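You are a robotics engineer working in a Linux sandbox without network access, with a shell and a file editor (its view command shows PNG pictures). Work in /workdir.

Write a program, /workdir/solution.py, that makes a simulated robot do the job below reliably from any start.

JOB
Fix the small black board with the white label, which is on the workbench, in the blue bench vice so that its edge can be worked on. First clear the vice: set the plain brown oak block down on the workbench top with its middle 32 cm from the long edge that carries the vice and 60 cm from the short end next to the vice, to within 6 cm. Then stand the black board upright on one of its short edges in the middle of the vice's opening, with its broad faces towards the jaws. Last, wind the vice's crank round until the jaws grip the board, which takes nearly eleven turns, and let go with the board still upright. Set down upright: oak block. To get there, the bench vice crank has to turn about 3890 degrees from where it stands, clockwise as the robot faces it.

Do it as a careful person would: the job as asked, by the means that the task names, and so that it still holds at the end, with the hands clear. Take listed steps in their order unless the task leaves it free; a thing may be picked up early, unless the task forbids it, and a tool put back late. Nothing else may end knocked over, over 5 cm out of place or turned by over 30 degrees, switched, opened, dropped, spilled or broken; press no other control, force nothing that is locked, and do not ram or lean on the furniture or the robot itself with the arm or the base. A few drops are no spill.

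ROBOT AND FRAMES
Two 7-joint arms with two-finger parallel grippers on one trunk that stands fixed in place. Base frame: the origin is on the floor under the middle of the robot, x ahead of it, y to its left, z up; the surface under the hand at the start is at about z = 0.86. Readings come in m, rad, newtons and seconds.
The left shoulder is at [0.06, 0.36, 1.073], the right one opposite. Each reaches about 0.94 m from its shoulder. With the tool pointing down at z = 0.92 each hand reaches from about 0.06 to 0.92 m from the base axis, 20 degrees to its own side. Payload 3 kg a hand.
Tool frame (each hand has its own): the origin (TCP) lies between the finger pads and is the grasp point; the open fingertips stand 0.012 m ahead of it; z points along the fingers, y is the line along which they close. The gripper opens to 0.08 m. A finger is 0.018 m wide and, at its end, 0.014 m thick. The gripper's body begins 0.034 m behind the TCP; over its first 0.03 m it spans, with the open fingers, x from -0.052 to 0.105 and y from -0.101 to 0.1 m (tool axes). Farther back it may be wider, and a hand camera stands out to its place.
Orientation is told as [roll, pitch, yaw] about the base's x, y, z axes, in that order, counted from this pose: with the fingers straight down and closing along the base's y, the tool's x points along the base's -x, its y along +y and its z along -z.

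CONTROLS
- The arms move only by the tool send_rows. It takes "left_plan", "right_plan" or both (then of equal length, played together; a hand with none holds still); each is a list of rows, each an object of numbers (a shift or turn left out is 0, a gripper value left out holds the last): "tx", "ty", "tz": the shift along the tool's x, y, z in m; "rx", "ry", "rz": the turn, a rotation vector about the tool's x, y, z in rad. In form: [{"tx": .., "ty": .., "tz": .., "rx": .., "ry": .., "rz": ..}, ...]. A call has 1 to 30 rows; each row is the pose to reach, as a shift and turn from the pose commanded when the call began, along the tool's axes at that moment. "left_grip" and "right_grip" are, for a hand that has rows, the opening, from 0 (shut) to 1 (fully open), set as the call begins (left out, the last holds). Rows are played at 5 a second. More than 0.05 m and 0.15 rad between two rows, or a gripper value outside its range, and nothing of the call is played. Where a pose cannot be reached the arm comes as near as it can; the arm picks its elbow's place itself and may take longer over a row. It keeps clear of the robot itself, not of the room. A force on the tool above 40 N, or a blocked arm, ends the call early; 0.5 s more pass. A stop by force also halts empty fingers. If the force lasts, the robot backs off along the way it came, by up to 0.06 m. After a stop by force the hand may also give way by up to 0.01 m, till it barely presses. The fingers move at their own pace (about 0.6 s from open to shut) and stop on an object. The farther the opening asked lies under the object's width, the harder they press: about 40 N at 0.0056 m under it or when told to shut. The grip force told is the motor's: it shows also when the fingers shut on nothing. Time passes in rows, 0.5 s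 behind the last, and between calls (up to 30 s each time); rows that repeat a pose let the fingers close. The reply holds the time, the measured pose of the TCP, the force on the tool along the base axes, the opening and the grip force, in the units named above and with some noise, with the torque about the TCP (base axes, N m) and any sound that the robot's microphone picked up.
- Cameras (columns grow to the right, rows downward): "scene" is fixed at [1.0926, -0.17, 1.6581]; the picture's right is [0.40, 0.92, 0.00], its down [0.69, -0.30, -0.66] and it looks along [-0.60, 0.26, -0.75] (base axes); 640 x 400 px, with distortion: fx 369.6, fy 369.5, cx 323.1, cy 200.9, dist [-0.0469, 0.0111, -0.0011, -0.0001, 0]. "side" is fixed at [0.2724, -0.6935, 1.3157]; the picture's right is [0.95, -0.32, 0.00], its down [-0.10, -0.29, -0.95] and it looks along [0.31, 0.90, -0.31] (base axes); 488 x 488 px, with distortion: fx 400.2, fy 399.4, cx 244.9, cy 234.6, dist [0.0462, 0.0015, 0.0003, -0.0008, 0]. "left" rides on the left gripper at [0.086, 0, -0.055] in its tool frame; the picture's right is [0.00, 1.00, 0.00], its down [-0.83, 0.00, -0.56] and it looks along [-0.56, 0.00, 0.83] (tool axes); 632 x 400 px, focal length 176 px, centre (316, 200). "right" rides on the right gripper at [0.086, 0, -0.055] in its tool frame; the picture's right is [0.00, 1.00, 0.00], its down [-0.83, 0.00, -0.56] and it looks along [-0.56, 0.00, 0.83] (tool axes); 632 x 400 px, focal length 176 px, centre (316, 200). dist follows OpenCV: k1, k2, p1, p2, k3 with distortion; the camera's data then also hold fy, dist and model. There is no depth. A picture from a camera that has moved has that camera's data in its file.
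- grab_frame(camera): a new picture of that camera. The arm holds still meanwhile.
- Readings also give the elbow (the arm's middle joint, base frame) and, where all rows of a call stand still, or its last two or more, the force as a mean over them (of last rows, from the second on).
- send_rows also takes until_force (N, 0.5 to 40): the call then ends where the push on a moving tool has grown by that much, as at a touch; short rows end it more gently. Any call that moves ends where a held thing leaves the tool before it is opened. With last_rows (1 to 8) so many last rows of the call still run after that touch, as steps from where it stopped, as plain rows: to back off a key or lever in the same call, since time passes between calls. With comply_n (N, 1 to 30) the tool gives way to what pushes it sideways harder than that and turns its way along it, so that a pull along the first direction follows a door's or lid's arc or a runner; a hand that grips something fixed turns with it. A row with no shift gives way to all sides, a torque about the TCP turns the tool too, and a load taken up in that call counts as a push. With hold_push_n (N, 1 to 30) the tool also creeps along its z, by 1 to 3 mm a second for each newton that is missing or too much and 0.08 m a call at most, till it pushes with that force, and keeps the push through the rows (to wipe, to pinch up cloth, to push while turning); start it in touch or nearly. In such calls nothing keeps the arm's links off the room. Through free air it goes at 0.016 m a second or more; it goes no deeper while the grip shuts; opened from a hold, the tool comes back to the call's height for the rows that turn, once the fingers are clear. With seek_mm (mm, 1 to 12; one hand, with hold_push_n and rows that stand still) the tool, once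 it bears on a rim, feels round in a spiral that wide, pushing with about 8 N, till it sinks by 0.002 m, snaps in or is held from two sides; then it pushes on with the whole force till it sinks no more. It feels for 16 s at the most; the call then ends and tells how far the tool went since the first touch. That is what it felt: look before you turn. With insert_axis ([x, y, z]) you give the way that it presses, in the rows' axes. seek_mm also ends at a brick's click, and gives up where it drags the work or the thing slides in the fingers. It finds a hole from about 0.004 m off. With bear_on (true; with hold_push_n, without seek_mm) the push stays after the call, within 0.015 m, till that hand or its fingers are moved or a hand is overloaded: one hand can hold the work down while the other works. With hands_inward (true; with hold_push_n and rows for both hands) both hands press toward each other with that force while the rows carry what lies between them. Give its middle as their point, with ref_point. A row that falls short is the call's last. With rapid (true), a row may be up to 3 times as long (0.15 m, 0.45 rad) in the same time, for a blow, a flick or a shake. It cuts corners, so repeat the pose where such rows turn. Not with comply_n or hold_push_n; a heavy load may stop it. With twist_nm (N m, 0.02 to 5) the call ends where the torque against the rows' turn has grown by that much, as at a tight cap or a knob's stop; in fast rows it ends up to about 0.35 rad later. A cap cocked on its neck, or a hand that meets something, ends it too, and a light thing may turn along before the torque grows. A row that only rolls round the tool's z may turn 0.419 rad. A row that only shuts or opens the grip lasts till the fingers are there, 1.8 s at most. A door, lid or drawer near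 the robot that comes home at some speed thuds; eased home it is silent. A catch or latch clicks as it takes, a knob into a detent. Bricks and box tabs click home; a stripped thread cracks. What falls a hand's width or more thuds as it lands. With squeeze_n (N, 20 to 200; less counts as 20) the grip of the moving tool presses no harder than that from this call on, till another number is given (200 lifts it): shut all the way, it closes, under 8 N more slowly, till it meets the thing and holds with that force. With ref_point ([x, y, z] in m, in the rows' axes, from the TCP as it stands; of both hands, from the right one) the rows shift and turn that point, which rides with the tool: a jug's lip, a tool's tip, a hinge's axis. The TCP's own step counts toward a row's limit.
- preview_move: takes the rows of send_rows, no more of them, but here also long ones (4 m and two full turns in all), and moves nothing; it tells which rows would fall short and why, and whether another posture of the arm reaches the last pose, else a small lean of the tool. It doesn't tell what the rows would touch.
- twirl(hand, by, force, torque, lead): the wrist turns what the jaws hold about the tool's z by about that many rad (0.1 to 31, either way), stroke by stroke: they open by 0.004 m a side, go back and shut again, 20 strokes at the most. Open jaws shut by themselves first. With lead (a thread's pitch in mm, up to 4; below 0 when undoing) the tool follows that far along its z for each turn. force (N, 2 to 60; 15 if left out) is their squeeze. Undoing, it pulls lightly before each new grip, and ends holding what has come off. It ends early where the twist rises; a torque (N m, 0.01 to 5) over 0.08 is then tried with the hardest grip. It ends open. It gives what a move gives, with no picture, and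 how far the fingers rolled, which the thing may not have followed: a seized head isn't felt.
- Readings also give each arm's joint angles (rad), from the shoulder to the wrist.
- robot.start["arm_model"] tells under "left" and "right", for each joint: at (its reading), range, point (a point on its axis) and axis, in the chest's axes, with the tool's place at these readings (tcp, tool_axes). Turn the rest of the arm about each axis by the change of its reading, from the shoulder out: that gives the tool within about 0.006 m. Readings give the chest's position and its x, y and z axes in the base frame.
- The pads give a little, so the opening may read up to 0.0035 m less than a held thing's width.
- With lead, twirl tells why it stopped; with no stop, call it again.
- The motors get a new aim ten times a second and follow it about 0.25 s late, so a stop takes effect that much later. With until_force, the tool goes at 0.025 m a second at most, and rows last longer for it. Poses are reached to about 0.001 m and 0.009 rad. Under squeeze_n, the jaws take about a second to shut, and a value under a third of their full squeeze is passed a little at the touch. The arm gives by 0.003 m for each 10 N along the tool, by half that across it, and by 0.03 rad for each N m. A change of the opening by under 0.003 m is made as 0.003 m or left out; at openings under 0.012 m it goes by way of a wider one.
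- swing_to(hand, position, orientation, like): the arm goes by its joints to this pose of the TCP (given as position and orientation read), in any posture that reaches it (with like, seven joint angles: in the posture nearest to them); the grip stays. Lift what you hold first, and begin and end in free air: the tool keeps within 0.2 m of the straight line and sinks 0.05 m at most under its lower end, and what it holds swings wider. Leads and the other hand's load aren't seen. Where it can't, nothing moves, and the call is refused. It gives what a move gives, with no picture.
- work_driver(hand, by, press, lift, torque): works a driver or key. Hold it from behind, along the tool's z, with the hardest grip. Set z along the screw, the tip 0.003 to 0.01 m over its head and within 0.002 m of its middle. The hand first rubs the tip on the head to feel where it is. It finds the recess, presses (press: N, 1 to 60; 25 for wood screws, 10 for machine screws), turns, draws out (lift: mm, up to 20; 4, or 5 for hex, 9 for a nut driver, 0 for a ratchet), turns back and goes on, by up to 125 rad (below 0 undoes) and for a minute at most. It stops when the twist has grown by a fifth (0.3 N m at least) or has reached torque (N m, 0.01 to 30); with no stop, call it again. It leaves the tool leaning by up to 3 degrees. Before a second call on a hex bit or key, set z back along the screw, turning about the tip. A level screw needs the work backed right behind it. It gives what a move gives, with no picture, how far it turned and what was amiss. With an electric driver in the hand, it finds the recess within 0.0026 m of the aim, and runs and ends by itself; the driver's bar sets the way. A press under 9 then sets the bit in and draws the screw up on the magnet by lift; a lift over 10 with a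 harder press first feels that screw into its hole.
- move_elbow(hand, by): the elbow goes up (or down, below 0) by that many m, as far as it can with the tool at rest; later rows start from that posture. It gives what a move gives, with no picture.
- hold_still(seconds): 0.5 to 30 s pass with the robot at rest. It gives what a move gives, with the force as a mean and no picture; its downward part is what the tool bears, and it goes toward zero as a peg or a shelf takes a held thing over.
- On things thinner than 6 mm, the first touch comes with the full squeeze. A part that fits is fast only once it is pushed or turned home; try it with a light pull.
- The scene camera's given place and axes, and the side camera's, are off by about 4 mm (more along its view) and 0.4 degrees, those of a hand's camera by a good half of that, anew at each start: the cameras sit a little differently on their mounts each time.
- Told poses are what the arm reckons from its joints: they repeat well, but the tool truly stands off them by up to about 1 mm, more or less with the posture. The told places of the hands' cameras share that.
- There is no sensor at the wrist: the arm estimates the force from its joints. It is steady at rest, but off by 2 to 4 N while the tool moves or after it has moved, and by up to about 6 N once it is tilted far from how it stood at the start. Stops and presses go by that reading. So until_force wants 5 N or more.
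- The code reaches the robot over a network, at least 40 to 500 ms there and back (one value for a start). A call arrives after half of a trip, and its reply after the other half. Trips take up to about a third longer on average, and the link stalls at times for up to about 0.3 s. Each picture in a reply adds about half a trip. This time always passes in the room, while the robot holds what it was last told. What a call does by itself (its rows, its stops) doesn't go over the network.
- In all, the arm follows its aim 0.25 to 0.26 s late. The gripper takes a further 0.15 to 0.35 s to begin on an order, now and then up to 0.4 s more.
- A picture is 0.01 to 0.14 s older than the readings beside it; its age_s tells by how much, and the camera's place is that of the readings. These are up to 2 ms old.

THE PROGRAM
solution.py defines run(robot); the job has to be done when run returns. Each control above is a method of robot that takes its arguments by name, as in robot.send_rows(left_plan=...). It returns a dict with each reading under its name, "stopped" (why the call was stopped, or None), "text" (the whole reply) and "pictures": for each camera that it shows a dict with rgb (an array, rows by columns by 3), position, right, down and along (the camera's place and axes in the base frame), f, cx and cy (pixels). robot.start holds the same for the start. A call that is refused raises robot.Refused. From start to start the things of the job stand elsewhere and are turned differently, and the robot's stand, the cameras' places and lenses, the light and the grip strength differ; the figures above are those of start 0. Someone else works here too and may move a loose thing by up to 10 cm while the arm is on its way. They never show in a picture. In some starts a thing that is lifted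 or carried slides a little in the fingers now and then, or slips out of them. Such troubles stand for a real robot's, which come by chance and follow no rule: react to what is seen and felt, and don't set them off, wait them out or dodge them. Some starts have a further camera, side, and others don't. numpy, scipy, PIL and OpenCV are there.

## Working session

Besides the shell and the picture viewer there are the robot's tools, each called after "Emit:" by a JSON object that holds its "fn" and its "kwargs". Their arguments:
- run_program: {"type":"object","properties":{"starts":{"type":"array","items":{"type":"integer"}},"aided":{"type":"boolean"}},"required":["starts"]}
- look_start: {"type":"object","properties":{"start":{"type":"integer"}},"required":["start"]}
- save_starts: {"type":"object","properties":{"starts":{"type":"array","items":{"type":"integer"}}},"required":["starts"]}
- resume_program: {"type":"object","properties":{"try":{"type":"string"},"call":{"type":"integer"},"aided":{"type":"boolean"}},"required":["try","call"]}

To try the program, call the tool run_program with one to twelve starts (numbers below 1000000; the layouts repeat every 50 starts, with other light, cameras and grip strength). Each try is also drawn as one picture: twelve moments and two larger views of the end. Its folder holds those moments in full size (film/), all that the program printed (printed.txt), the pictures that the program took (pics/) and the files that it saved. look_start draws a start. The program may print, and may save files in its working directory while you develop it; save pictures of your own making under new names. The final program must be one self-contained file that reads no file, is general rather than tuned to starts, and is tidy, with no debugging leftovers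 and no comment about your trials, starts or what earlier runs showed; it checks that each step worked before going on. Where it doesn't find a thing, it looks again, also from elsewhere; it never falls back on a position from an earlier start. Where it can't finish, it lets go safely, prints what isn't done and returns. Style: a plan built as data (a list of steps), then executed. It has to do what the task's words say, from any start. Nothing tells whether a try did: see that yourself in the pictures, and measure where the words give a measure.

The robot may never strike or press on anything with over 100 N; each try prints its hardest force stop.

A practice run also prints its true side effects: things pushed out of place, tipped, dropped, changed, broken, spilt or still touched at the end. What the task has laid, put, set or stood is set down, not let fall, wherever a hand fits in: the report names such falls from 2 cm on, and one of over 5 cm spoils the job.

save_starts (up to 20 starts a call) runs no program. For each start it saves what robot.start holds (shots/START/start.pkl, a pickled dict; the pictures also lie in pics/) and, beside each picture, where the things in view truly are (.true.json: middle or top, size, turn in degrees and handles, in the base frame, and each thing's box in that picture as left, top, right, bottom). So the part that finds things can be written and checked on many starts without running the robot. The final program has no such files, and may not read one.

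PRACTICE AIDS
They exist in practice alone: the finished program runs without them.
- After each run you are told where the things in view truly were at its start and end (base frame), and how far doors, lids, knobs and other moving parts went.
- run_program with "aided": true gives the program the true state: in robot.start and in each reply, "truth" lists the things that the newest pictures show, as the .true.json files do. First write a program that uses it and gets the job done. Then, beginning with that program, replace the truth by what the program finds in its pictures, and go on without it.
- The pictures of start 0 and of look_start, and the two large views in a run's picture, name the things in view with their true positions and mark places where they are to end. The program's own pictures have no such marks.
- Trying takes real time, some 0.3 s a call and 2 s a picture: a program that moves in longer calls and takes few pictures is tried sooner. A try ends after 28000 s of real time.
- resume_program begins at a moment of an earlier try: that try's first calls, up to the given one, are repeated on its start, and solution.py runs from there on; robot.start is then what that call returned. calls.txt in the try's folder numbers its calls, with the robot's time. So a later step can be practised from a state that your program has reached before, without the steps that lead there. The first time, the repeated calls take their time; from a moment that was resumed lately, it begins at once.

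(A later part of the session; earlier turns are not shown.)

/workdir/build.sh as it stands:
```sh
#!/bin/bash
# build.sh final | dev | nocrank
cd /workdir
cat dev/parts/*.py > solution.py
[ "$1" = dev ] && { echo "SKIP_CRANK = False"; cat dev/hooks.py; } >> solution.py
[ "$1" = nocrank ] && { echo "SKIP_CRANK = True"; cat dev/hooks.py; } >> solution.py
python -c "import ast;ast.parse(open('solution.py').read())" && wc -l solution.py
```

```bash
cd /workdir && cat dev/parts/70_job.py dev/hooks.py
```

```text
# ---------------------------------------------------------------- the job

class Job:
    """What is known about the scene, and the actions that the plan is made of."""

    def __init__(self, robot):
        readings = dict(robot.start)
        self.arms = [Arm(robot, readings, name) for name in HANDS]
        self.planner = Planner(self.arms)
        self.sight = Sight(self.arms)
        self.first_views = {camera: self.sight.admit(camera, picture) for camera, picture in readings["pictures"].items()}
        self.vice = self.bench = self.oak_goal = self.way_back = None
        self.poses = dict.fromkeys(THINGS)
        self.last_seen = dict.fromkeys(THINGS)
        self.phase = self.wound = 0.0
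        self.tight = self.checked = self.parked = False

    # ------------------------------------------------------------ moving about

    def swing(self, arm, posture, goal=None):
        way = self.planner.way(arm, posture)
        poses = arm.chain.forward(np.array(way))[0]
        if goal is not None:
            poses[-1] = goal
        for posture, pose in zip(way, poses):
            arm.swing(posture, pose)

    def park(self, arm):
        if np.abs(arm.joints - PARKED).max() > 0.25:
            self.swing(arm, PARKED)

    def enter(self, route, opening=FULL_OPENING):
        """Bring the route's arm to its first key pose, with the other arm out of the way."""
        if route is None:
            raise Trouble("no arm has a clear way for this")
        self.park(self.planner.other(route.arm))
        self.swing(route.arm, route.posture, route.keys[0])
        if abs(route.arm.opening - opening) > 0.003:
            route.arm.grip(opening)
        return route.arm

    # ------------------------------------------------------------ looking

    def view(self, point, distance=0.34, facings=(0, -45, 45, -90, 90), slant=-15):
        """Take a hand's camera to look at a point."""
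        yaw = yaw_of(self.vice)
        options = choices(lambda facing, tilt: view_keys(point, distance, yaw + facing, tilt),
                          np.radians(facings), np.radians(slant + np.array([0, 20, 40])),
                          cost=lambda facing, tilt: 0.3 * abs(facing) + 0.5 * abs(tilt - slant * DEG))
        return self.sight.look(self.enter(self.planner.best_route(options, finger_balls(FULL_OPENING))).name)

    def note_vice(self, vice):
        self.vice = vice
        closed = vice @ shift(SCREW_LEAD * self.wound / (2 * np.pi))
        parts = {name: box.at(closed if name in MOVING_PARTS else vice) for name, box in VICE.items()}
        self.sight.vice_boxes = list(parts.values())
        self.planner.boxes.update(parts)
        self.planner.boxes.update({name: box.at(crank_pose(vice, self.phase)) for name, box in CRANK.items()})

    def note(self, thing, pose):
        self.poses[thing] = self.last_seen[thing] = pose
        self.planner.boxes[thing] = THINGS[thing].at(pose)

    def forget(self, thing):
        self.poses[thing] = None
        self.planner.boxes.pop(thing, None)

    def thing_boxes(self, but=None):
        return [THINGS[thing].at(pose) for thing, pose in self.poses.items() if thing != but and pose is not None]

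    def sees(self, thing, view):
        """Whether a picture shows a loose thing; if so, its pose and the clutter round it are noted."""
        pose = self.sight.find(thing, view, self.vice, self.poses[thing], self.thing_boxes(but=thing))
        if pose is not None:
            self.note(thing, pose)
            self.map_clutter(view)
        return pose is not None

    def map_clutter(self, view):
        known = self.sight.vice_boxes + [box.grown(0.005) for box in self.thing_boxes()]
        view.hide_behind(known)
        self.bench.update(view, known)

    def search(self, thing):
        """Look for a loose thing from over its last place, from the sides, then all over the bench."""
        stations = [(point,) for point in self.bench.points(SEARCH_PLACES)]
        if self.last_seen[thing] is not None:
            below = np.array([*place(self.last_seen[thing])[:2], BENCH_HEIGHT + 0.03])
            stations[:0] = [(below, 0.3, (0, -45, 45)), (below, 0.28, (-90, 90, -60, 60), 5)]
        for station in stations:
            with suppress(Trouble):
                if self.sees(thing, self.view(*station)):
                    return
        self.forget(thing)
        raise Trouble(f"the {thing} is nowhere to be seen")

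    def spot(self, thing, view):
        if not self.sees(thing, view):
            self.search(thing)

    def confirm(self, thing, arm, within):
        """Look again from where the arm stands, in case the thing is not where the route has it."""
        expected = self.poses[thing]
        if not self.sees(thing, self.sight.look(arm.name)):
            self.forget(thing)
            raise Trouble(f"the {thing} does not show where it was")
        distance, angle = apart(expected, self.poses[thing])
        if distance > within or angle > 15 * within:
            raise Trouble(f"the {thing} lies {distance * 1000:.0f} mm and {angle / DEG:.0f} degrees from where it was seen")

    # ------------------------------------------------------------ holding things

    def take(self, arm, thing, width):
        """Shut the fingers on a thing; until it is set down and seen again, its pose counts as unknown."""
        arm.grip(0.0)
        self.forget(thing)
        if abs(arm.opening - width) > 0.005:
            raise Trouble(f"the fingers shut to {arm.opening * 1000:.0f} mm instead of on the {thing}")
        self.way_back = arm.aim

    def set_down(self, arm, rest, slack):
        """Lower what the hand holds until it is felt to stand, within slack of the expected height."""
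        width = arm.opening
        arm.move(up(rest, slack), step=0.015)
        touched = arm.touch(up(rest, -slack))
        if arm.opening < width - 0.005 or not touched:
            raise Trouble("the load slipped out" if touched else "nothing was felt under the load")

    def release(self, arm, away):
        arm.grip(FULL_OPENING)
        self.way_back = None
        arm.move(up(arm.aim, 0.002), away, step=0.015)

    def let_go(self):
        """After trouble: put a load back where it was taken, open the fingers and draw away."""
        for arm in self.arms:
            if self.way_back is not None and arm.opening > 0.01 and arm.read("grip_force") > 8:
                height = max(arm.pose[2, 3], self.way_back[2, 3] + 0.03)
                arm.play(densify([arm.aim, up(arm.aim, height - arm.aim[2, 3]),
                                  up(self.way_back, height - self.way_back[2, 3]), up(self.way_back, 0.03)],
                                 0.02, ROW_TURN))
                arm.touch(up(arm.aim, -0.06))
            if arm.opening < FULL_OPENING - 0.003:
                arm.grip(FULL_OPENING)
            if self.planner.is_hemmed_in(arm):
                arm.play(densify([arm.aim, up(back(arm.aim, 0.03), 0.015), up(back(arm.aim, 0.04), 0.06)], 0.015, ROW_TURN))
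            arm.aim = arm.pose
        self.way_back = None

    # ------------------------------------------------------------ the survey

    def survey(self):
        """Find the vice roughly in the first pictures, then measure it and the bench from close by."""
        views, self.first_views = self.first_views, None
        if views is None:
            for arm in self.arms:
                arm.play(densify([arm.aim, up(arm.aim, 0.02) @ turn(Z, 0.3)], 0.02, ROW_TURN))
            views = {camera: self.sight.look(camera) for camera in ("scene", *HANDS)}
        vice = self.sight.find_vice(list(views.values()))
        if vice is None:
            raise Trouble("the vice does not show")
        self.note_vice(vice)
        self.planner.boxes["bench"] = Bench(vice, -0.1, 1.0).box
        self.note("oak block", vice @ shift(z=JAW_TOP + OAK.half[2]))
        view = self.view(apply(vice, [(-0.02, 0, 0)])[0])
        vice = self.sight.measure_vice(view, vice, self.thing_boxes())
        self.phase = self.sight.crank_phase([view, *map(views.get, HANDS)], vice)
        self.note_vice(vice)
        self.bench = self.sight.measure_bench(view, vice)
        self.planner.boxes.update(bench=self.bench.box, clutter=self.bench)
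        self.spot("oak block", view)
        self.search("black board")
        for hand in HANDS:
            self.map_clutter(views[hand])
        self.oak_goal = self.bench.points([(OAK_FROM_EDGE, OAK_FROM_END)], OAK.half[2])[0]

    # ------------------------------------------------------------ the oak block

    def move_oak(self):
        if self.poses["oak block"] is None:
            self.search("oak block")
        oak = self.poses["oak block"]
        if oak[2, 2] < 0.9:
            raise Trouble("the oak block has tipped over")
        nudges = [np.zeros(3), *(0.025 * turn(Z, angle)[:3, 0] for angle in np.arange(8) * 45 * DEG)]

        def cost(nudge, end, tilt, spin):
            room = self.planner.room_for(OAK.at(level(self.oak_goal + nudge, yaw_of(oak) + spin)), OAK_BOXES)
            return 0.05 * abs(spin) + 0.1 * abs(tilt) + 4 * np.linalg.norm(nudge) + 30 * max(0, 0.04 - room)

        options = choices(lambda nudge, *detail: oak_keys(oak, self.vice, self.oak_goal + nudge, *detail),
                          nudges, (0, np.pi), np.radians([-20, 0, 15, 30]), np.radians([-90, -45, 0, 45, 90]), cost=cost)
        route = self.planner.best_route(options, finger_balls(FULL_OPENING), OAK_BOXES)
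        if route and not self.board_is_standing() and self.poses["black board"] is not None:
            nudge, _, _, spin = route.detail
            self.planner.boxes["oak's place"] = OAK.at(level(self.oak_goal + nudge, yaw_of(oak) + spin))
            if not (self.plan_pick() or self.plan_slide("oak block")) and (slide := self.plan_slide("oak's place")):
                return self.slide_board(slide)
        arm = self.enter(route)
        self.confirm("oak block", arm, 0.02)
        nudge, *detail = route.detail
        oak = self.poses["oak block"]
        standoff, grasp, lifted, *way, rest, away = oak_keys(oak, self.vice, self.oak_goal + nudge, *detail)
        arm.move(standoff, up(grasp, 0.045))
        if arm.touch(grasp, 10.0):
            raise Trouble("a finger met something on the way down to the oak block")
        self.take(arm, "oak block", 2 * OAK.half[1])
        try:
            arm.move(lifted, step=0.015)
            arm.move(*way, step=0.025)
            self.set_down(arm, rest, 0.025)
        finally:
            self.last_seen["oak block"] = arm.pose @ inverse(grasp) @ oak
        self.note("oak block", rest @ inverse(grasp) @ oak)
        self.release(arm, away)
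        self.spot("oak block", self.sight.look(arm.name))
        self.planner.boxes["oak's place"] = self.planner.boxes["oak block"]

    # ------------------------------------------------------------ the board

    def plan_pick(self):
        board = self.poses["black board"]
        options = choices(lambda *detail: board_keys(board, self.vice, *detail),
                          (0, np.pi), np.radians([34, 40, 46]), (0, 1), cost=lambda end, tilt, long_way: 0.1 * long_way)
        return self.planner.best_route(options, finger_balls(FULL_OPENING), THINGS, floor=-0.35)

    def plan_slide(self, absent):
        """A route that slides the board to where it can be picked up, as if one thing were absent."""
        board, ignore = self.poses["black board"], ("black board", absent)
        picks = []
        for via, goal, length in self.planner.slides(place(board), self.bench.points(SLIDE_PLACES, BOARD.half[2]), ignore):
            for spin, end in product(np.radians([-90, -60, -30, 0, 30, 60]), (0, np.pi)):
                stations = [level(via, yaw_of(board)), level(goal, yaw_of(board) + spin)]
                if self.planner.room_for(BOARD.at(stations[-1]), THINGS) > 0.03:
                    keys = board_keys(stations[-1], self.vice, end, 40 * DEG, 0)
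                    picks.append(Choice(keys, stations, 0.7 * length + 0.08 * abs(spin)))
        tried = set()
        for pick in self.planner.routes(picks, finger_balls(FULL_OPENING), THINGS, floor=-0.7):
            if id(pick.detail) not in tried and len(tried) < 25:
                tried.add(id(pick.detail))
                holds = choices(lambda stations, *hold: slide_keys([board, *stations], *hold), [pick.detail],
                                np.arange(18) * 20 * DEG, np.radians([-36, -27, -15, 0, 15, 25]), (0, 0.02),
                                cost=lambda stations, facing, tilt, short: 0.2 * abs(tilt) + 3 * short)
                if route := self.planner.best_route(holds, finger_balls(SLIDE_OPENING), ignore, floor=-0.65):
                    return route
        return None

    def stand_board(self):
        if self.poses["black board"] is None:
            return self.search("black board")
        route = self.plan_pick()
        if route is None:
            return self.slide_board(self.plan_slide("oak's place"))
        arm = self.enter(route)
        self.confirm("black board", arm, 0.02)
        arm.move(up(board_keys(self.poses["black board"], self.vice, *route.detail)[1], 0.03))
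        self.confirm("black board", arm, 0.01)
        board = self.poses["black board"]
        _, grasp, lifted, middle, over, rest, away = board_keys(board, self.vice, *route.detail)
        arm.move(up(grasp, 0.024))
        if not arm.touch(up(grasp, -0.012)) or arm.pose[2, 3] > grasp[2, 3] + 0.008:
            raise Trouble("the fingertips did not come down on the bench beside the board")
        arm.move(up(arm.aim, 0.001))
        self.take(arm, "black board", 2 * BOARD.half[1])
        hold = centred(inverse(arm.pose) @ board @ turn(Z, route.detail[0]))
        try:
            arm.move(lifted, step=0.02)
            arm.move(middle, over)
            hold = self.sight.held(arm, hold)
            rest = standing(self.vice) @ inverse(hold)
            arm.move(up(rest, 0.085))
            self.set_down(arm, rest, 0.012)
        finally:
            self.last_seen["black board"] = arm.pose @ hold
        self.note("black board", standing(self.vice))
        self.release(arm, up(back(rest, 0.035), 0.06))
        self.spot("black board", self.look_at_vice())

    def slide_board(self, route):
        """Draw the board over the bench with the fingertips to where it can be picked up."""
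        arm = self.enter(route)
        self.confirm("black board", arm, 0.02)
        way, *hold = route.detail
        _, contact, *stations, _ = slide_keys([self.poses["black board"], *way], *hold)
        arm.move(up(contact, 0.015), opening=SLIDE_OPENING)
        if not arm.touch(up(contact, -0.008)):
            raise Trouble("the fingertips did not meet the board")
        down = (-Z @ arm.aim[:3, :3]).tolist()
        stations = [up(station, arm.aim[2, 3] - contact[2, 3]) for station in stations]
        stopped = arm.play(densify([arm.aim, *stations], 0.012, 0.07), hold_push_n=8, insert_axis=down)
        arm.aim = arm.pose
        self.note("black board", way[-1])
        if stopped:
            self.forget("black board")
            raise Trouble(f"sliding the board was stopped ({stopped})")
        arm.move(up(arm.aim, 0.10), step=0.02)
        arm.grip(FULL_OPENING)
        self.spot("black board", self.sight.look(arm.name))

    def look_at_vice(self):
        return self.view(apply(self.vice, [(0, 0, JAW_TOP)])[0], 0.22, (0, -30, 30), 5)

    # ------------------------------------------------------------ the crank

    def plan_crank(self):
        """The route with the longest strokes that an arm can make all round."""
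        self.planner.boxes["sweep"] = CRANK_SWEEP.at(self.vice)
        options = choices(lambda *detail: crank_keys(self.vice, self.phase, *detail), np.radians([60]),
                          np.radians(np.arange(-135, 121, 15)), np.radians([45, 60, 75, 90]), (0, np.pi))
        route = self.planner.best_route(options, finger_balls(CRANK_OPENING), CRANK)
        del self.planner.boxes["sweep"]
        return route

    def wind(self):
        """Turn the crank stroke by stroke, the last strokes by feel, until it is tight."""
        route = self.plan_crank()
        arm = self.enter(route, 0.05)
        span, roll, *hold = route.detail
        axis = self.vice
        try:
            if arm.touch(route.keys[1], 10.0):
                raise Trouble("a finger met the crank's handle end-on")
            while not self.tight:
                if self.wound > WIND_ANGLE + np.pi:
                    raise Trouble("the jaws have closed on nothing")
                arm.play([arm.aim], 0.0)
                if abs(arm.opening - HANDLE_WIDTH) > 0.004:
                    raise Trouble(f"the fingers shut to {arm.opening * 1000:.0f} mm instead of on the crank's handle")
                by_feel = self.wound + span > WIND_ANGLE - 90 * DEG
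                parts = np.linspace(0, span, 1 + int(np.ceil(span / (0.044 if by_feel else ROW_TURN + 0.005))))[1:]
                stopped = arm.play([on_handle(axis, self.phase + part, roll + part, *hold) for part in parts],
                                   **({"until_force": TIGHTENING_FORCE} if by_feel else {}))
                _, across, above = place(inverse(crank_pose(axis, self.phase)) @ arm.pose)
                turned = np.arctan2(-above, -across) if stopped else span
                self.phase, self.wound = self.phase + turned, self.wound + turned
                if stopped and (not by_feel or arm.opening < HANDLE_WIDTH / 2):
                    raise Trouble(f"the crank was stopped after {self.wound / DEG:.0f} degrees ({stopped})")
                self.tight = bool(stopped)
                if not stopped:
                    outward = -crank_pose(axis, self.phase)[:3, 1]
                    axis = shift(*0.4 * (np.hypot(across, above) - CRANK_RADIUS) * outward) @ axis
                    parts = np.linspace(span, 0, 1 + int(np.ceil(span / (ROW_TURN + 0.005))))[1:]
                    arm.play([arm.aim] * 3 + [on_handle(axis, self.phase, roll + part, *hold) for part in parts], CRANK_OPENING)
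        finally:
            arm.aim = arm.pose
            arm.grip(0.05)
            arm.play(densify([arm.aim, back(arm.aim, 0.06)], 0.015, ROW_TURN))
            self.note_vice(self.vice)
            self.note("black board", self.vice @ shift(SCREW_LEAD * max(0, self.wound / (2 * np.pi) - 5.4)) @ inverse(self.vice) @ standing(self.vice))

    def inspect(self):
        """A last look at the board and at the oak block."""
        self.spot("black board", self.look_at_vice())
        self.search("oak block")
        self.checked = True

    def finish(self):
        for arm in self.arms:
            self.park(arm)
        self.parked = True

    # ------------------------------------------------------------ the checks

    def is_surveyed(self):
        return self.oak_goal is not None

    def oak_is_placed(self):
        oak = self.poses["oak block"]
        return (self.is_surveyed() and oak is not None and oak[2, 2] > 0.98
                and np.linalg.norm(place(oak) - self.oak_goal) < OAK_TOLERANCE)

    def board_is_standing(self):
        if self.poses["black board"] is None:
            return False
        board = inverse(self.vice) @ self.poses["black board"]
        return abs(board[2, 0]) > 0.99 and abs(board[0, 2]) > 0.95 and abs(board[1, 3]) < 0.012 and abs(board[0, 3]) < 0.04

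    def crank_is_tight(self):
        return self.tight

    def is_inspected(self):
        return self.checked

    def hands_are_clear(self):
        return self.parked


Step = namedtuple("Step", "aim action is_done")
PLAN = [
    Step("find the vice, the bench's edges and the things", Job.survey, Job.is_surveyed),
    Step("set the oak block down at its place", Job.move_oak, Job.oak_is_placed),
    Step("stand the black board in the vice", Job.stand_board, Job.board_is_standing),
    Step("wind the crank until the jaws grip the board", Job.wind, Job.crank_is_tight),
    Step("look over the work", Job.inspect, Job.is_inspected),
    Step("take the hands clear", Job.finish, Job.hands_are_clear),
]


def run(robot):
    """Works at the first step of the plan that is not yet seen to be done, until none is left."""
    job = Job(robot)
    attempts = dict.fromkeys(PLAN, 0)
    while pending := [step for step in PLAN if not step.is_done(job)]:
        step = pending[0]
        attempts[step] += 1
        if attempts[step] > MOST_ATTEMPTS:
            print("Not done:", "; ".join(step.aim for step in pending))
            return
        print("Step:", step.aim)
        try:
            step.action(job)
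        except (Trouble, robot.Refused) as trouble:
            print("Trouble:", trouble)
            job.let_go()
    print("The board stands gripped in the vice, and the oak block is at its place.")


# ---- development hooks
import builtins, inspect, pickle, time
np.set_printoptions(precision=3, suppress=True, linewidth=200)
NAMES = {"oak block": "oak block for the vice", "black board": "finish sample"}
DEV = dict(all={}, k=0, rd={'clock': 0}, skip_crank=SKIP_CRANK, fresh={})
def log(*a):
    with open('log.txt', 'a') as f: builtins.print('%4.0f' % DEV['rd'].get('clock', 0), *a, file=f)
def print(*a):
    log(*a)
    if a[0] != 'Step:': builtins.print(*[str(x)[:110] for x in a])
def _save(rd, pics, tag):
    DEV['k'] += 1
    d = {k: v for k, v in rd.items() if k not in ('pictures', 'text')}; d['pictures'] = pics; d['all'] = dict(DEV['all'])
    pickle.dump(d, open(f"g_{DEV['k']:02d}_{tag}.pkl", 'wb'))
_call = Arm.call
def call(self, control, **k):
    r = _call(self, control, **k); DEV['fresh'] = {t['name']: t for t in r.get('truth') or []}; DEV['all'].update(DEV['fresh'])
    if control == 'grab_frame':
        _save(self.readings, r['pictures'], k['camera'] + '_' + inspect.stack()[2].function)
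    notes = [l[:90] for l in r['text'].split('\n') if any(w in l for w in ('reach', 'leant', 'sound', 'heard'))]
    if r.get('stopped') or notes: log('   stop', self.name, (r.get('stopped') or '')[:60], place(self.pose), self.opening, notes)
    return r
Arm.call = call
_init = Job.__init__
def init(self, robot):
    _init(self, robot); DEV['rd'] = rd = self.arms[0].readings; DEV['job'] = self
    DEV['all'].update({t['name']: t for t in rd.get('truth') or []}); _save(rd, rd['pictures'], 'start')
Job.__init__ = init
def _vice():
    v = DEV['all'].get('vice throat'); return v and level([*v['top'][:2], 0.86], round(v['yaw']) * DEG)
def _loc(p):
    V = _vice(); V = DEV['job'].vice if V is None else V
    return (1000 * apply(inverse(V), [p])[0]).round(1)
_find = Sight.find
def find(self, thing, view, vice, expected, others):
    P = _find(self, thing, view, vice, expected, others); t = DEV['all'].get(NAMES[thing])
    msg = 'NONE' if P is None else '%s up %s fit %.2f' % (_loc(place(P)), P[2, :3].round(2), Sight.fit(thing, view, P)[0])
    if t: msg += ' | truth %s tilt %s%s' % (_loc(t['centre']), t['tilt'], '' if NAMES[thing] in DEV['fresh'] else ' (old)')
    if t and P is not None:
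        e = 1000 * np.linalg.norm(place(P) - t['centre']); msg += ' err %.1f %s' % (e, 'BIG' if e > 6 else '')
        if t['tilt'] < 5: msg += ' dyaw %.1f' % ((np.degrees(yaw_of(P)) - t['yaw'] + 90) % 180 - 90)
    log('   find g%d' % DEV['k'], thing, msg); return P
Sight.find = find
_held = Sight.held
def held(self, arm, hold):
    h = _held(self, arm, hold); t = DEV['all'].get('finish sample'); d = inverse(hold) @ h
    log('   held g%d' % DEV['k'], 'same' if h is hold else '', 'change', (1000 * place(d)).round(1), np.degrees(rotation_vector(d)).round(1),
        t and ('err', (_loc(place(arm.pose @ h)) - _loc(t['centre'])).round(1), t['tilt'], round(np.degrees(np.arccos(abs((arm.pose @ h)[2, 2]))), 1)), arm.opening, arm.read('grip_force'))
    return h
Sight.held = held
_nv = Job.note_vice
def note_vice(self, vice):
    _nv(self, vice); V = _vice()
    log('   vice', place(vice), V is not None and ((1000 * place(inverse(V) @ vice)).round(1), round(np.degrees(yaw_of(inverse(V) @ vice)), 2)), 'phase %.0f wound %.0f' % (self.phase / DEG, self.wound / DEG), DEV['all'].get('bench vice crank', {}).get('now'))
Job.note_vice = note_vice
_mb = Sight.measure_bench
def measure_bench(self, view, vice):
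    b = _mb(self, view, vice); log('   bench', _loc(place(b.corner))); return b
Sight.measure_bench = measure_bench
_enter = Job.enter
def enter(self, route, *a):
    if route: log('   route', inspect.stack()[1].function, route.arm.name, 'score %.2f' % route.score, [np.round(d, 2).tolist() if np.ndim(d) < 2 else [_loc(place(x)).round(0).tolist() for x in d] for d in route.detail])
    if self.bench is not None: cv2.imwrite('clutter.png', (255 * np.clip(self.bench.room / 0.1, 0, 1)).astype(np.uint8))
    return _enter(self, route, *a)
Job.enter = enter
_play = Arm.play
def play(self, poses, *a, **k):
    r = _play(self, poses, *a, **k); j = DEV['job']
    if inspect.stack()[1].function == 'wind' and len(poses) > 1 and not a and (j.wound < 400 * DEG or j.wound > 3700 * DEG):
        log('   stroke %.0f' % (j.wound / DEG), DEV['all'].get('bench vice crank', {}).get('now'), self.read('force'), (1000 * (place(self.pose) - place(poses[-1]))).round(1), self.opening)
    return r
Arm.play = play
if SKIP_CRANK: del PLAN[3:]
```

```bash
cd /workdir && cat dev/off.py dev/data.py dev/t_survey.py common.py; ls runs runs/008_start0 runs/003_start2 | head -120
```

```text
import sys,time,glob; sys.path.insert(0,'/workdir')
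import common as cm
for f in sorted(glob.glob('/workdir/dev/parts/*.py')): exec(compile(open(f).read(),f,'exec'))
np.set_printoptions(precision=2,suppress=True,linewidth=190)
def setup(i):
    s,T=cm.load(i); V=cm.vframe(T); rd=dict(s); arms=[Arm(None,rd,h) for h in HANDS]; P=Planner(arms)
    P.boxes.update({k:b.at(V) for k,b in VICE.items()}); P.boxes['bench']=Bench(V,-0.09,0.18).box; P.boxes.update({k:b.at(V@shift(z=CRANK_HEIGHT)) for k,b in CRANK.items()})
    return s,T,V,P
def report(P,r,tips,ignore=()):
    if r is None: return 'NONE'
    path=np.concatenate([[r.keys[0]],densify(list(r.keys),0.04,0.2)]); q=r.posture[None]; Q=[]
    for g in path: q,_=r.arm.chain.solve(g[None],q,3); Q.append(q[0])
    Q=np.array(Q); c=r.arm.chain
    return '%s %s sc %.2f mar %.2f str %.2f gap %.3f q0 %s q1 %s'%(r.arm.name,r.detail,r.score,np.minimum(Q-c.low,c.high-Q).min(),np.abs(np.diff(Q,axis=0)).max(),P.clearance(r.arm,Q,PARKED,tips,ignore).min(),Q[0],Q[-1])
import sys; sys.path.insert(0,'/workdir/dev')
from off import *
import pickle
S0=cm.load(0)[0]
def armof(r,h): return Arm(None,{**S0,**r},h)
def hand_pics(starts=range(40),runs=('008',)):
    """(tag, cam name, readings, picture, truth dict)"""
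    for i in starts:
        s,T=cm.load(i)
        for h in HANDS: yield f's{i}{h[0]}',h,s,s['pictures'][h],T
    for run in runs:
        for f in sorted(glob.glob(f'/workdir/runs/{run}*/g_*.pkl')):
            r=pickle.load(open(f,'rb'))
            if len(r['pictures'])==1 and (h:=list(r['pictures'])[0]) in HANDS:
                yield f.split('/')[-2].replace('_start','_')+'/'+f.split('/')[-1][2:-4],h,r,r['pictures'][h],r['all']
def bench_tint(v,V):
    t,seen=v.read(v.tints,apply(V,grid(np.arange(-0.07,0.5,0.02),np.arange(-0.8,0.16,0.02),[0])))
    return np.median(t[seen],0)
def draw(im,v,boxes,col=(0,0,255),k=1,o=(0,0)):
    for b in boxes:
        c=b.corners()
        for i in range(8):
            for j in (1,2,4):
                if not i&j:
                    P=apply(inverse(v.camera),np.linspace(c[i],c[i|j],6))
                    if (P[:,2]>0.01).all(): cv2.polylines(im,[((v.pixels(P)-o)*k*16-8).astype(np.int32)],False,col,1,cv2.LINE_AA,4)
    return im
def sight_for(r):
    rd={**S0,**r}; return Sight([Arm(None,rd,h) for h in HANDS])
def know(S,V):
    S.bench_points=apply(V,grid(np.arange(-0.07,0.5,0.02),np.arange(-0.8,0.16,0.02),[0])); S.fixed=[b.at(V) for b in VICE.values()]
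def err(V,P):
    E=inverse(V)@P; return np.array([*1000*place(E),np.degrees(yaw_of(E))])
NAMES = {"oak block": "oak block for the vice", "black board": "finish sample"}
def know(S,V):
    S.vice_boxes=[b.at(V) for b in VICE.values()]; B=Bench(V,-0.09,0.18); S.bench_points=B.cells.reshape(-1,3); return B
import sys; sys.path.insert(0,'dev')
from data import *
ims=[]
for run in sorted(glob.glob('runs/008*')):
    G=cm.gpics(run[5:]); r0=G[0][1]; V=cm.vframe(r0['all']); S=sight_for(r0)
    vs=[S.admit(*it) for it in r0['pictures'].items()]; V0=S.find_vice(vs); S.vice_boxes=[b.at(V0) for b in VICE.values()]
    def adm(k):
        r=G[k][1]; S.arms['left'].readings.update(r); return S.admit(*list(r['pictures'].items())[0]),r['all']
    v,T=adm(1); V1=S.measure_vice(v,V0,[OAK.at(V0@shift(z=0.15))]); ph=np.array([S.crank_phase([v],V1),S.crank_phase([v,*vs[1:3]],V1)]); S.vice_boxes=[b.at(V1) for b in VICE.values()]
    B=S.measure_bench(v,V1); print(run,err(V,V0),err(V,V1),'phase',ph/DEG,'corner',err(V,B.corner))
    for k in (1,2):
        v,T=adm(k); bx=[THINGS[t].at(cm.bframe(T[NAMES[t]])) for t in THINGS]
        v.hide_behind(S.vice_boxes+[b.grown(0.005) for b in bx]); B.update(v,S.vice_boxes+bx)
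    for w in vs[1:3]: w.hide_behind(S.vice_boxes+[b.grown(0.005) for b in bx]); B.update(w,S.vice_boxes+bx)
    o=cv2.resize(sample(v.rgb,v.pixels(apply(inverse(v.camera),B.cells)))[...,::-1].astype(np.uint8),None,fx=5,fy=5,interpolation=cv2.INTER_NEAREST)
    m=cv2.resize((B.room<0).astype(np.uint8),None,fx=5,fy=5,interpolation=cv2.INTER_NEAREST)>0; o[m]=o[m]*0.4+np.array([150,0,150]); ims.append(o)
    for k in range(3,len(G)-2):
        f,r,p=G[k]; h=list(r['pictures'])[0]; a=armof(r,h)
        if a.opening<0.075 and a.opening>0.06:
            v,T=adm(k); t=T['finish sample']; arm=S.arms[h]
            if t['tilt']<3: hold0=centred(inverse(arm.pose)@cm.bframe(t)); hold0=hold0 if abs(rotation_vector(hold0)[1])>0 else hold0; hold=board_hold(0); H=centred(inverse(arm.pose)@cm.bframe(t)@turn(Z,0 if (inverse(arm.pose)@cm.bframe(t))[1,1]>0 else np.pi))
            S.look=lambda n: v
            h2=S.held(arm,H@shift(0.008,0,0.003)@turn(Y,0.1)); d=inverse(H)@h2
            print('   held',f[-24:],t['tilt'],1000*place(d),np.degrees(rotation_vector(d))[1].round(1),np.ravel(v.match(Outline([BOARD],0.004),(arm.pose@h2)[None],'held',0.0005)))
cm.sheet(ims,3,'v/a.png',1)

R=[]
for i in range(40):
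    s,T=cm.load(i); V=cm.vframe(T); S=sight_for(s); R.append(S.crank_phase([S.admit(h,s['pictures'][h]) for h in HANDS],V@shift(*np.random.normal(size=2)*0.0012))/DEG)
print(np.round(R))
import pickle, json, glob, numpy as np, cv2
def load(i):
    s=pickle.load(open(f'/workdir/shots/{i}/start.pkl','rb'))
    T={}
    for f in glob.glob(f'/workdir/shots/{i}/pics/*.true.json'):
        for t in json.load(open(f))['things']:
            T.setdefault(t['name'],t)
    return s,T
from scipy.spatial.transform import Rotation as Rot
def proj(p,P):
    P=np.atleast_2d(np.asarray(P,float))-np.asarray(p['position'])
    z=P@np.asarray(p['along']); x=P@np.asarray(p['right'])/z; y=P@np.asarray(p['down'])/z
    if 'dist' in p:
        k1,k2,p1,p2,k3=p['dist']; r=x*x+y*y; g=1+k1*r+k2*r*r+k3*r**3
        x,y=x*g+2*p1*x*y+p2*(r+2*x*x), y*g+p1*(r+2*y*y)+2*p2*x*y
    return np.stack([p['f']*x+p['cx'],p.get('fy',p['f'])*y+p['cy']],1)
def ortho(p,o,ex,ey,xr,yr,res):
    xs=np.arange(xr[0],xr[1],res); ys=np.arange(yr[0],yr[1],res)
    X,Y=np.meshgrid(xs,ys)
    P=np.asarray(o)+X[...,None]*np.asarray(ex)+Y[...,None]*np.asarray(ey)
    uv=proj(p,P.reshape(-1,3)).reshape(X.shape+(2,)).astype(np.float32)-0.5
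    return cv2.remap(np.ascontiguousarray(p['rgb'][:,:,::-1]),uv[...,0],uv[...,1],cv2.INTER_CUBIC)
def grid(im,xr,yr,res,step=0.02):
    im=im.copy(); o=im.copy()
    for x in np.arange(np.ceil(xr[0]/step)*step,xr[1],step):
        u=int(round((x-xr[0])/res)); cv2.line(o,(u,0),(u,im.shape[0]),(0,255,255),1); cv2.putText(im,'%d'%round(x*1000),(u+1,12),0,0.35,(0,255,0),1)
    for y in np.arange(np.ceil(yr[0]/step)*step,yr[1],step):
        v=int(round((y-yr[0])/res)); cv2.line(o,(0,v),(im.shape[1],v),(0,255,255),1); cv2.putText(im,'%d'%round(y*1000),(1,v-2),0,0.35,(0,255,0),1)
    return cv2.addWeighted(im,0.75,o,0.25,0)
def sheet(ims,cols,path,scale=1):
    h=max(i.shape[0] for i in ims); w=max(i.shape[1] for i in ims)
    ims=[cv2.copyMakeBorder(i,0,h-i.shape[0],0,w-i.shape[1],0) for i in ims]
    while len(ims)%cols: ims.append(ims[0]*0)
    im=np.vstack([np.hstack(ims[r*cols:r*cols+cols]) for r in range(len(ims)//cols)])
    cv2.imwrite(path,cv2.resize(im,None,fx=scale,fy=scale,interpolation=cv2.INTER_CUBIC if scale>1 else cv2.INTER_AREA))
def gpics(run):
    out=[]
    for f in sorted(glob.glob(f'/workdir/runs/{run}*/g_*.pkl')):
        r=pickle.load(open(f,'rb')); out.append((f,r,list(r['pictures'].values())[0]))
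    return out
def bgr(p): return np.ascontiguousarray(p['rgb'][:,:,::-1])
def vframe(T):
    v=T['vice throat']; a=np.radians(round(v['yaw'])); M=np.eye(4); M[:3,:3]=Rot.from_euler('z',a).as_matrix(); M[:3,3]=np.array(v['top'])*[1,1,0]+[0,0,0.86]; return M
def bframe(t):
    M=np.eye(4); M[:3,:3]=Rot.from_euler('z',np.radians(t['yaw'])).as_matrix(); M[:3,3]=t['centre']; return M
def ap(M,P): return np.asarray(P,float)@M[:3,:3].T+M[:3,3]
runs:
003_start2
004_start2
005_start2
006_start2
007_start2
008_start0
008_start14
008_start30
008_start7
008_start8
008_start9

runs/003_start2:
calls.txt
film
film.png
g_01_left.pkl
g_02_left.pkl
g_03_right.pkl
g_04_right.pkl
g_05_right.pkl
g_06_right.pkl
g_07_right.pkl
g_08_right.pkl
g_09_right.pkl
g_10_right.pkl
g_11_scene.pkl
g_12_right.pkl
g_13_right.pkl
g_14_right.pkl
g_15_right.pkl
g_16_right.pkl
g_17_right.pkl
g_18_right.pkl
g_19_right.pkl
pics
printed.txt
solution.py

runs/008_start0:
calls.txt
film
film.png
g_01_start.pkl
g_02_left_view.pkl
g_03_left_view.pkl
g_04_right_confirm.pkl
g_05_right_confirm.pkl
g_06_left_confirm.pkl
g_07_left_slide_board.pkl
g_08_right_confirm.pkl
g_09_right_confirm.pkl
g_10_right_stand_board.pkl
g_11_right_stand_board.pkl
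g_12_right_stand_board.pkl
g_13_right_stand_board.pkl
pics
printed.txt
solution.py
```

```bash
cd /workdir && ./build.sh nocrank
```

```text
1406 solution.py
```

Emit:
{"fn": "run_program", "kwargs": {"starts": [0,1,2,3], "aided": true}}

```text
start 0: the program ran to its end; ended at 160 s after 63 calls; force stops 0; side effects: none; picture: runs/009_start0/film.png
truly, at the start (base frame, m): oak block for the vice middle [0.59, 0.27, 1.01], turned 0.0 degrees; assembly bench middle [0.82, -0.6, 0.43], turned 0.0 degrees; finish sample middle [0.831, 0.057, 0.868], turned -126.0 degrees; vice throat top [0.59, 0.27, 0.93], turned 0.0 degrees; bench vice crank middle [0.428, 0.226, 0.9], turned to 0.0 degrees (shut 0.0, open 4680.0); bench vice moving jaw middle [0.529, 0.27, 0.939], slid to 0.0 (shut 0.0, open 0.078); drawer side with dowels first dowel middle [0.59, -0.31, 0.901], slid to 0.0 (shut 0.0, open 0.016); drawer side with dowels middle [0.65, -0.31, 0.875], turned 0.0 degrees; drawer side with dowels second dowel middle [0.71, -0.31, 0.901], slid to 0.0 (shut 0.0, open 0.016)
truly, at the end (base frame, m): oak block for the vice middle [0.815, -0.153, 0.89], turned 0.0 degrees; assembly bench middle [0.82, -0.6, 0.43], turned 0.0 degrees; finish sample middle [0.586, 0.269, 0.98], turned -90.0 degrees; vice throat top [0.59, 0.27, 0.93], turned 0.0 degrees; bench vice crank middle [0.428, 0.226, 0.9], turned to 0.0 degrees (shut 0.0, open 4680.0); bench vice moving jaw middle [0.529, 0.27, 0.939], slid to 0.0 (shut 0.0, open 0.078)
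truly, parts that move: bench vice crank turns from 0 (shut) to 4680 (open) degrees: 0 at the start, 0 to 0 on the way, 0 at the end; bench vice moving jaw slides from 0 (shut) to 78 (open) mm: 0 at the start, 0 to 0 on the way, 0 at the end; drawer side with dowels first dowel slides from 0 (shut) to 16 (open) mm: 0 at the start, 0 to 0 on the way, 0 at the end; drawer side with dowels second dowel slides from 0 (shut) to 16 (open) mm: 0 at the start, 0 to 0 on the way, 0 at the end; batten with started nails first nail slides from 0 (shut) to 20 (open) mm: 0 at the start, 0 to 0 on the way, 0 at the end; batten with started nails second nail slides from 0 (shut) to 20 (open) mm: 0 at the start, 0 to 0 on the way, 0 at the end; first bar clamp spindle slides from 0 (shut) to 20 (open) mm: 0 at the start, 0 to 0 on the way, 0 at the end; first bar clamp sliding jaw slides from 0 (shut) to 160 (open) mm: -0 at the start, -0 to -0 on the way, -0 at the end
The board stands gripped in the vice, and the oak block is at its place.

start 1: the program ran to its end; ended at 122 s after 55 calls; force stops 0; side effects: none; picture: runs/009_start1/film.png
truly, at the start (base frame, m): oak block for the vice middle [0.59, 0.22, 1.01], turned 0.0 degrees; assembly bench middle [0.82, -0.65, 0.43], turned 0.0 degrees; finish sample middle [0.851, -0.026, 0.868], turned 103.0 degrees; vice throat top [0.59, 0.22, 0.93], turned 0.0 degrees; bench vice crank middle [0.428, 0.176, 0.9], turned to 0.0 degrees (shut 0.0, open 4680.0); bench vice moving jaw middle [0.529, 0.22, 0.939], slid to 0.0 (shut 0.0, open 0.078); drawer side with dowels first dowel middle [0.59, -0.36, 0.901], slid to 0.0 (shut 0.0, open 0.016); drawer side with dowels second dowel middle [0.71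, -0.36, 0.901], slid to 0.0 (shut 0.0, open 0.016); drawer side with dowels middle [0.65, -0.36, 0.875], turned 0.0 degrees
truly, at the end (base frame, m): oak block for the vice middle [0.819, -0.206, 0.89], turned 0.0 degrees; assembly bench middle [0.82, -0.65, 0.43], turned 0.0 degrees; finish sample middle [0.588, 0.218, 0.98], turned 90.0 degrees; vice throat top [0.59, 0.22, 0.93], turned 0.0 degrees; bench vice crank middle [0.428, 0.176, 0.9], turned to 0.0 degrees (shut 0.0, open 4680.0); bench vice moving jaw middle [0.529, 0.22, 0.939], slid to 0.0 (shut 0.0, open 0.078)
truly, parts that move: bench vice crank turns from 0 (shut) to 4680 (open) degrees: 0 at the start, 0 to 0 on the way, 0 at the end; bench vice moving jaw slides from 0 (shut) to 78 (open) mm: 0 at the start, 0 to 0 on the way, 0 at the end; drawer side with dowels first dowel slides from 0 (shut) to 16 (open) mm: 0 at the start, 0 to 0 on the way, 0 at the end; drawer side with dowels second dowel slides from 0 (shut) to 16 (open) mm: 0 at the start, 0 to 0 on the way, 0 at the end; batten with started nails first nail slides from 0 (shut) to 20 (open) mm: 0 at the start, 0 to 0 on the way, 0 at the end; batten with started nails second nail slides from 0 (shut) to 20 (open) mm: 0 at the start, 0 to 0 on the way, 0 at the end; first bar clamp spindle slides from 0 (shut) to 20 (open) mm: 0 at the start, 0 to 0 on the way, 0 at the end; first bar clamp sliding jaw slides from 0 (shut) to 160 (open) mm: -0 at the start, -0 to -0 on the way, -0 at the end
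The board stands gripped in the vice, and the oak block is at its place.

start 2: the program ran to its end; ended at 133 s after 64 calls; force stops 0; side effects: none; picture: runs/009_start2/film.png
truly, at the start (base frame, m): oak block for the vice middle [0.59, 0.22, 1.01], turned 0.0 degrees; assembly bench middle [0.82, -0.65, 0.43], turned 0.0 degrees; finish sample middle [0.906, 0.189, 0.868], turned 84.0 degrees; vice throat top [0.59, 0.22, 0.93], turned 0.0 degrees; bench vice crank middle [0.428, 0.176, 0.9], turned to 0.0 degrees (shut 0.0, open 4680.0); bench vice moving jaw middle [0.529, 0.22, 0.939], slid to 0.0 (shut 0.0, open 0.078); drawer side with dowels first dowel middle [0.59, -0.36, 0.901], slid to 0.0 (shut 0.0, open 0.016)
truly, at the end (base frame, m): oak block for the vice middle [0.816, -0.203, 0.89], turned 0.0 degrees; assembly bench middle [0.82, -0.65, 0.43], turned 0.0 degrees; finish sample middle [0.589, 0.221, 0.98], turned -90.0 degrees; vice throat top [0.59, 0.22, 0.93], turned 0.0 degrees; bench vice crank middle [0.428, 0.176, 0.9], turned to 0.0 degrees (shut 0.0, open 4680.0); bench vice moving jaw middle [0.529, 0.22, 0.939], slid to 0.0 (shut 0.0, open 0.078)
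truly, parts that move: bench vice crank turns from 0 (shut) to 4680 (open) degrees: 0 at the start, 0 to 0 on the way, 0 at the end; bench vice moving jaw slides from 0 (shut) to 78 (open) mm: 0 at the start, 0 to 0 on the way, 0 at the end; drawer side with dowels first dowel slides from 0 (shut) to 16 (open) mm: 0 at the start, 0 to 0 on the way, 0 at the end; batten with started nails first nail slides from 0 (shut) to 20 (open) mm: 0 at the start, 0 to 0 on the way, 0 at the end; drawer side with dowels second dowel slides from 0 (shut) to 16 (open) mm: 0 at the start, 0 to 0 on the way, 0 at the end; first bar clamp spindle slides from 0 (shut) to 20 (open) mm: 0 at the start, 0 to 0 on the way, 0 at the end; first bar clamp sliding jaw slides from 0 (shut) to 160 (open) mm: -0 at the start, -0 to -0 on the way, -0 at the end; first bar clamp screw handle turns from 0 (shut) to 2880 (open) degrees: 0 at the start, 0 to 0 on the way, 0 at the end
The board stands gripped in the vice, and the oak block is at its place.

start 3: the program ran to its end; ended at 158 s after 60 calls; force stops 1, the hardest at 40 N; side effects: none; picture: runs/009_start3/film.png
truly, at the start (base frame, m): oak block for the vice middle [0.59, 0.22, 1.01], turned 0.0 degrees; assembly bench middle [0.82, -0.65, 0.43], turned 0.0 degrees; finish sample middle [0.831, -0.046, 0.868], turned -65.0 degrees; vice throat top [0.59, 0.22, 0.93], turned 0.0 degrees; bench vice crank middle [0.428, 0.176, 0.9], turned to 0.0 degrees (shut 0.0, open 4680.0); bench vice moving jaw middle [0.529, 0.22, 0.939], slid to 0.0 (shut 0.0, open 0.078); drawer side with dowels first dowel middle [0.59, -0.36, 0.901], slid to 0.0 (shut 0.0, open 0.016); drawer side with dowels second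 dowel middle [0.71, -0.36, 0.901], slid to 0.0 (shut 0.0, open 0.016); drawer side with dowels middle [0.65, -0.36, 0.875], turned 0.0 degrees
truly, at the end (base frame, m): oak block for the vice middle [0.813, -0.201, 0.89], turned 6.0 degrees; assembly bench middle [0.82, -0.65, 0.43], turned 0.0 degrees; finish sample middle [0.914, -0.156, 0.868], turned -1.0 degrees; vice throat top [0.59, 0.22, 0.93], turned 0.0 degrees; bench vice crank middle [0.428, 0.176, 0.9], turned to 0.0 degrees (shut 0.0, open 4680.0); bench vice moving jaw middle [0.529, 0.22, 0.939], slid to 0.0 (shut 0.0, open 0.078); drawer side with dowels second dowel middle [0.71, -0.36, 0.901], slid to 0.0 (shut 0.0, open 0.016); drawer side with dowels middle [0.65, -0.36, 0.875], turned 0.0 degrees; drawer side with dowels first dowel middle [0.59, -0.36, 0.901], slid to 0.0 (shut 0.0, open 0.016); rubber mallet middle [1.03, -0.03, 0.889], turned 90.0 degrees
truly, parts that move: bench vice crank turns from 0 (shut) to 4680 (open) degrees: 0 at the start, 0 to 0 on the way, 0 at the end; bench vice moving jaw slides from 0 (shut) to 78 (open) mm: 0 at the start, 0 to 0 on the way, 0 at the end; drawer side with dowels first dowel slides from 0 (shut) to 16 (open) mm: 0 at the start, 0 to 0 on the way, 0 at the end; drawer side with dowels second dowel slides from 0 (shut) to 16 (open) mm: 0 at the start, 0 to 0 on the way, 0 at the end; batten with started nails first nail slides from 0 (shut) to 20 (open) mm: 0 at the start, 0 to 0 on the way, 0 at the end; digital level switch turns from 0 (shut) to 50 (open) degrees: -0 at the start, -0 to -0 on the way, -0 at the end; first bar clamp spindle slides from 0 (shut) to 20 (open) mm: 0 at the start, 0 to 0 on the way, 0 at the end; first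 bar clamp sliding jaw slides from 0 (shut) to 160 (open) mm: -0 at the start, -0 to -0 on the way, -0 at the end
Trouble: the right arm ended 183 mm short (stopped in row 15 (right hand): the held thing left the tool; the commanded 
Trouble: a finger met something on the way down to the oak block
Trouble: the oak block lies 78 mm and 3 degrees from where it was seen
Trouble: the right arm ended 6 mm short (no stop)
Trouble: the black board does not show where it was
Trouble: no arm has a clear way for this
Trouble: no arm has a clear way for this
Trouble: no arm has a clear way for this
Trouble: no arm has a clear way for this
Trouble: no arm has a clear way for this
Trouble: no arm has a clear way for this
Trouble: no arm has a clear way for this
Trouble: no arm has a clear way for this
Trouble: no arm has a clear way for this
Trouble: no arm has a clear way for this
Not done: stand the black board in the vice
```

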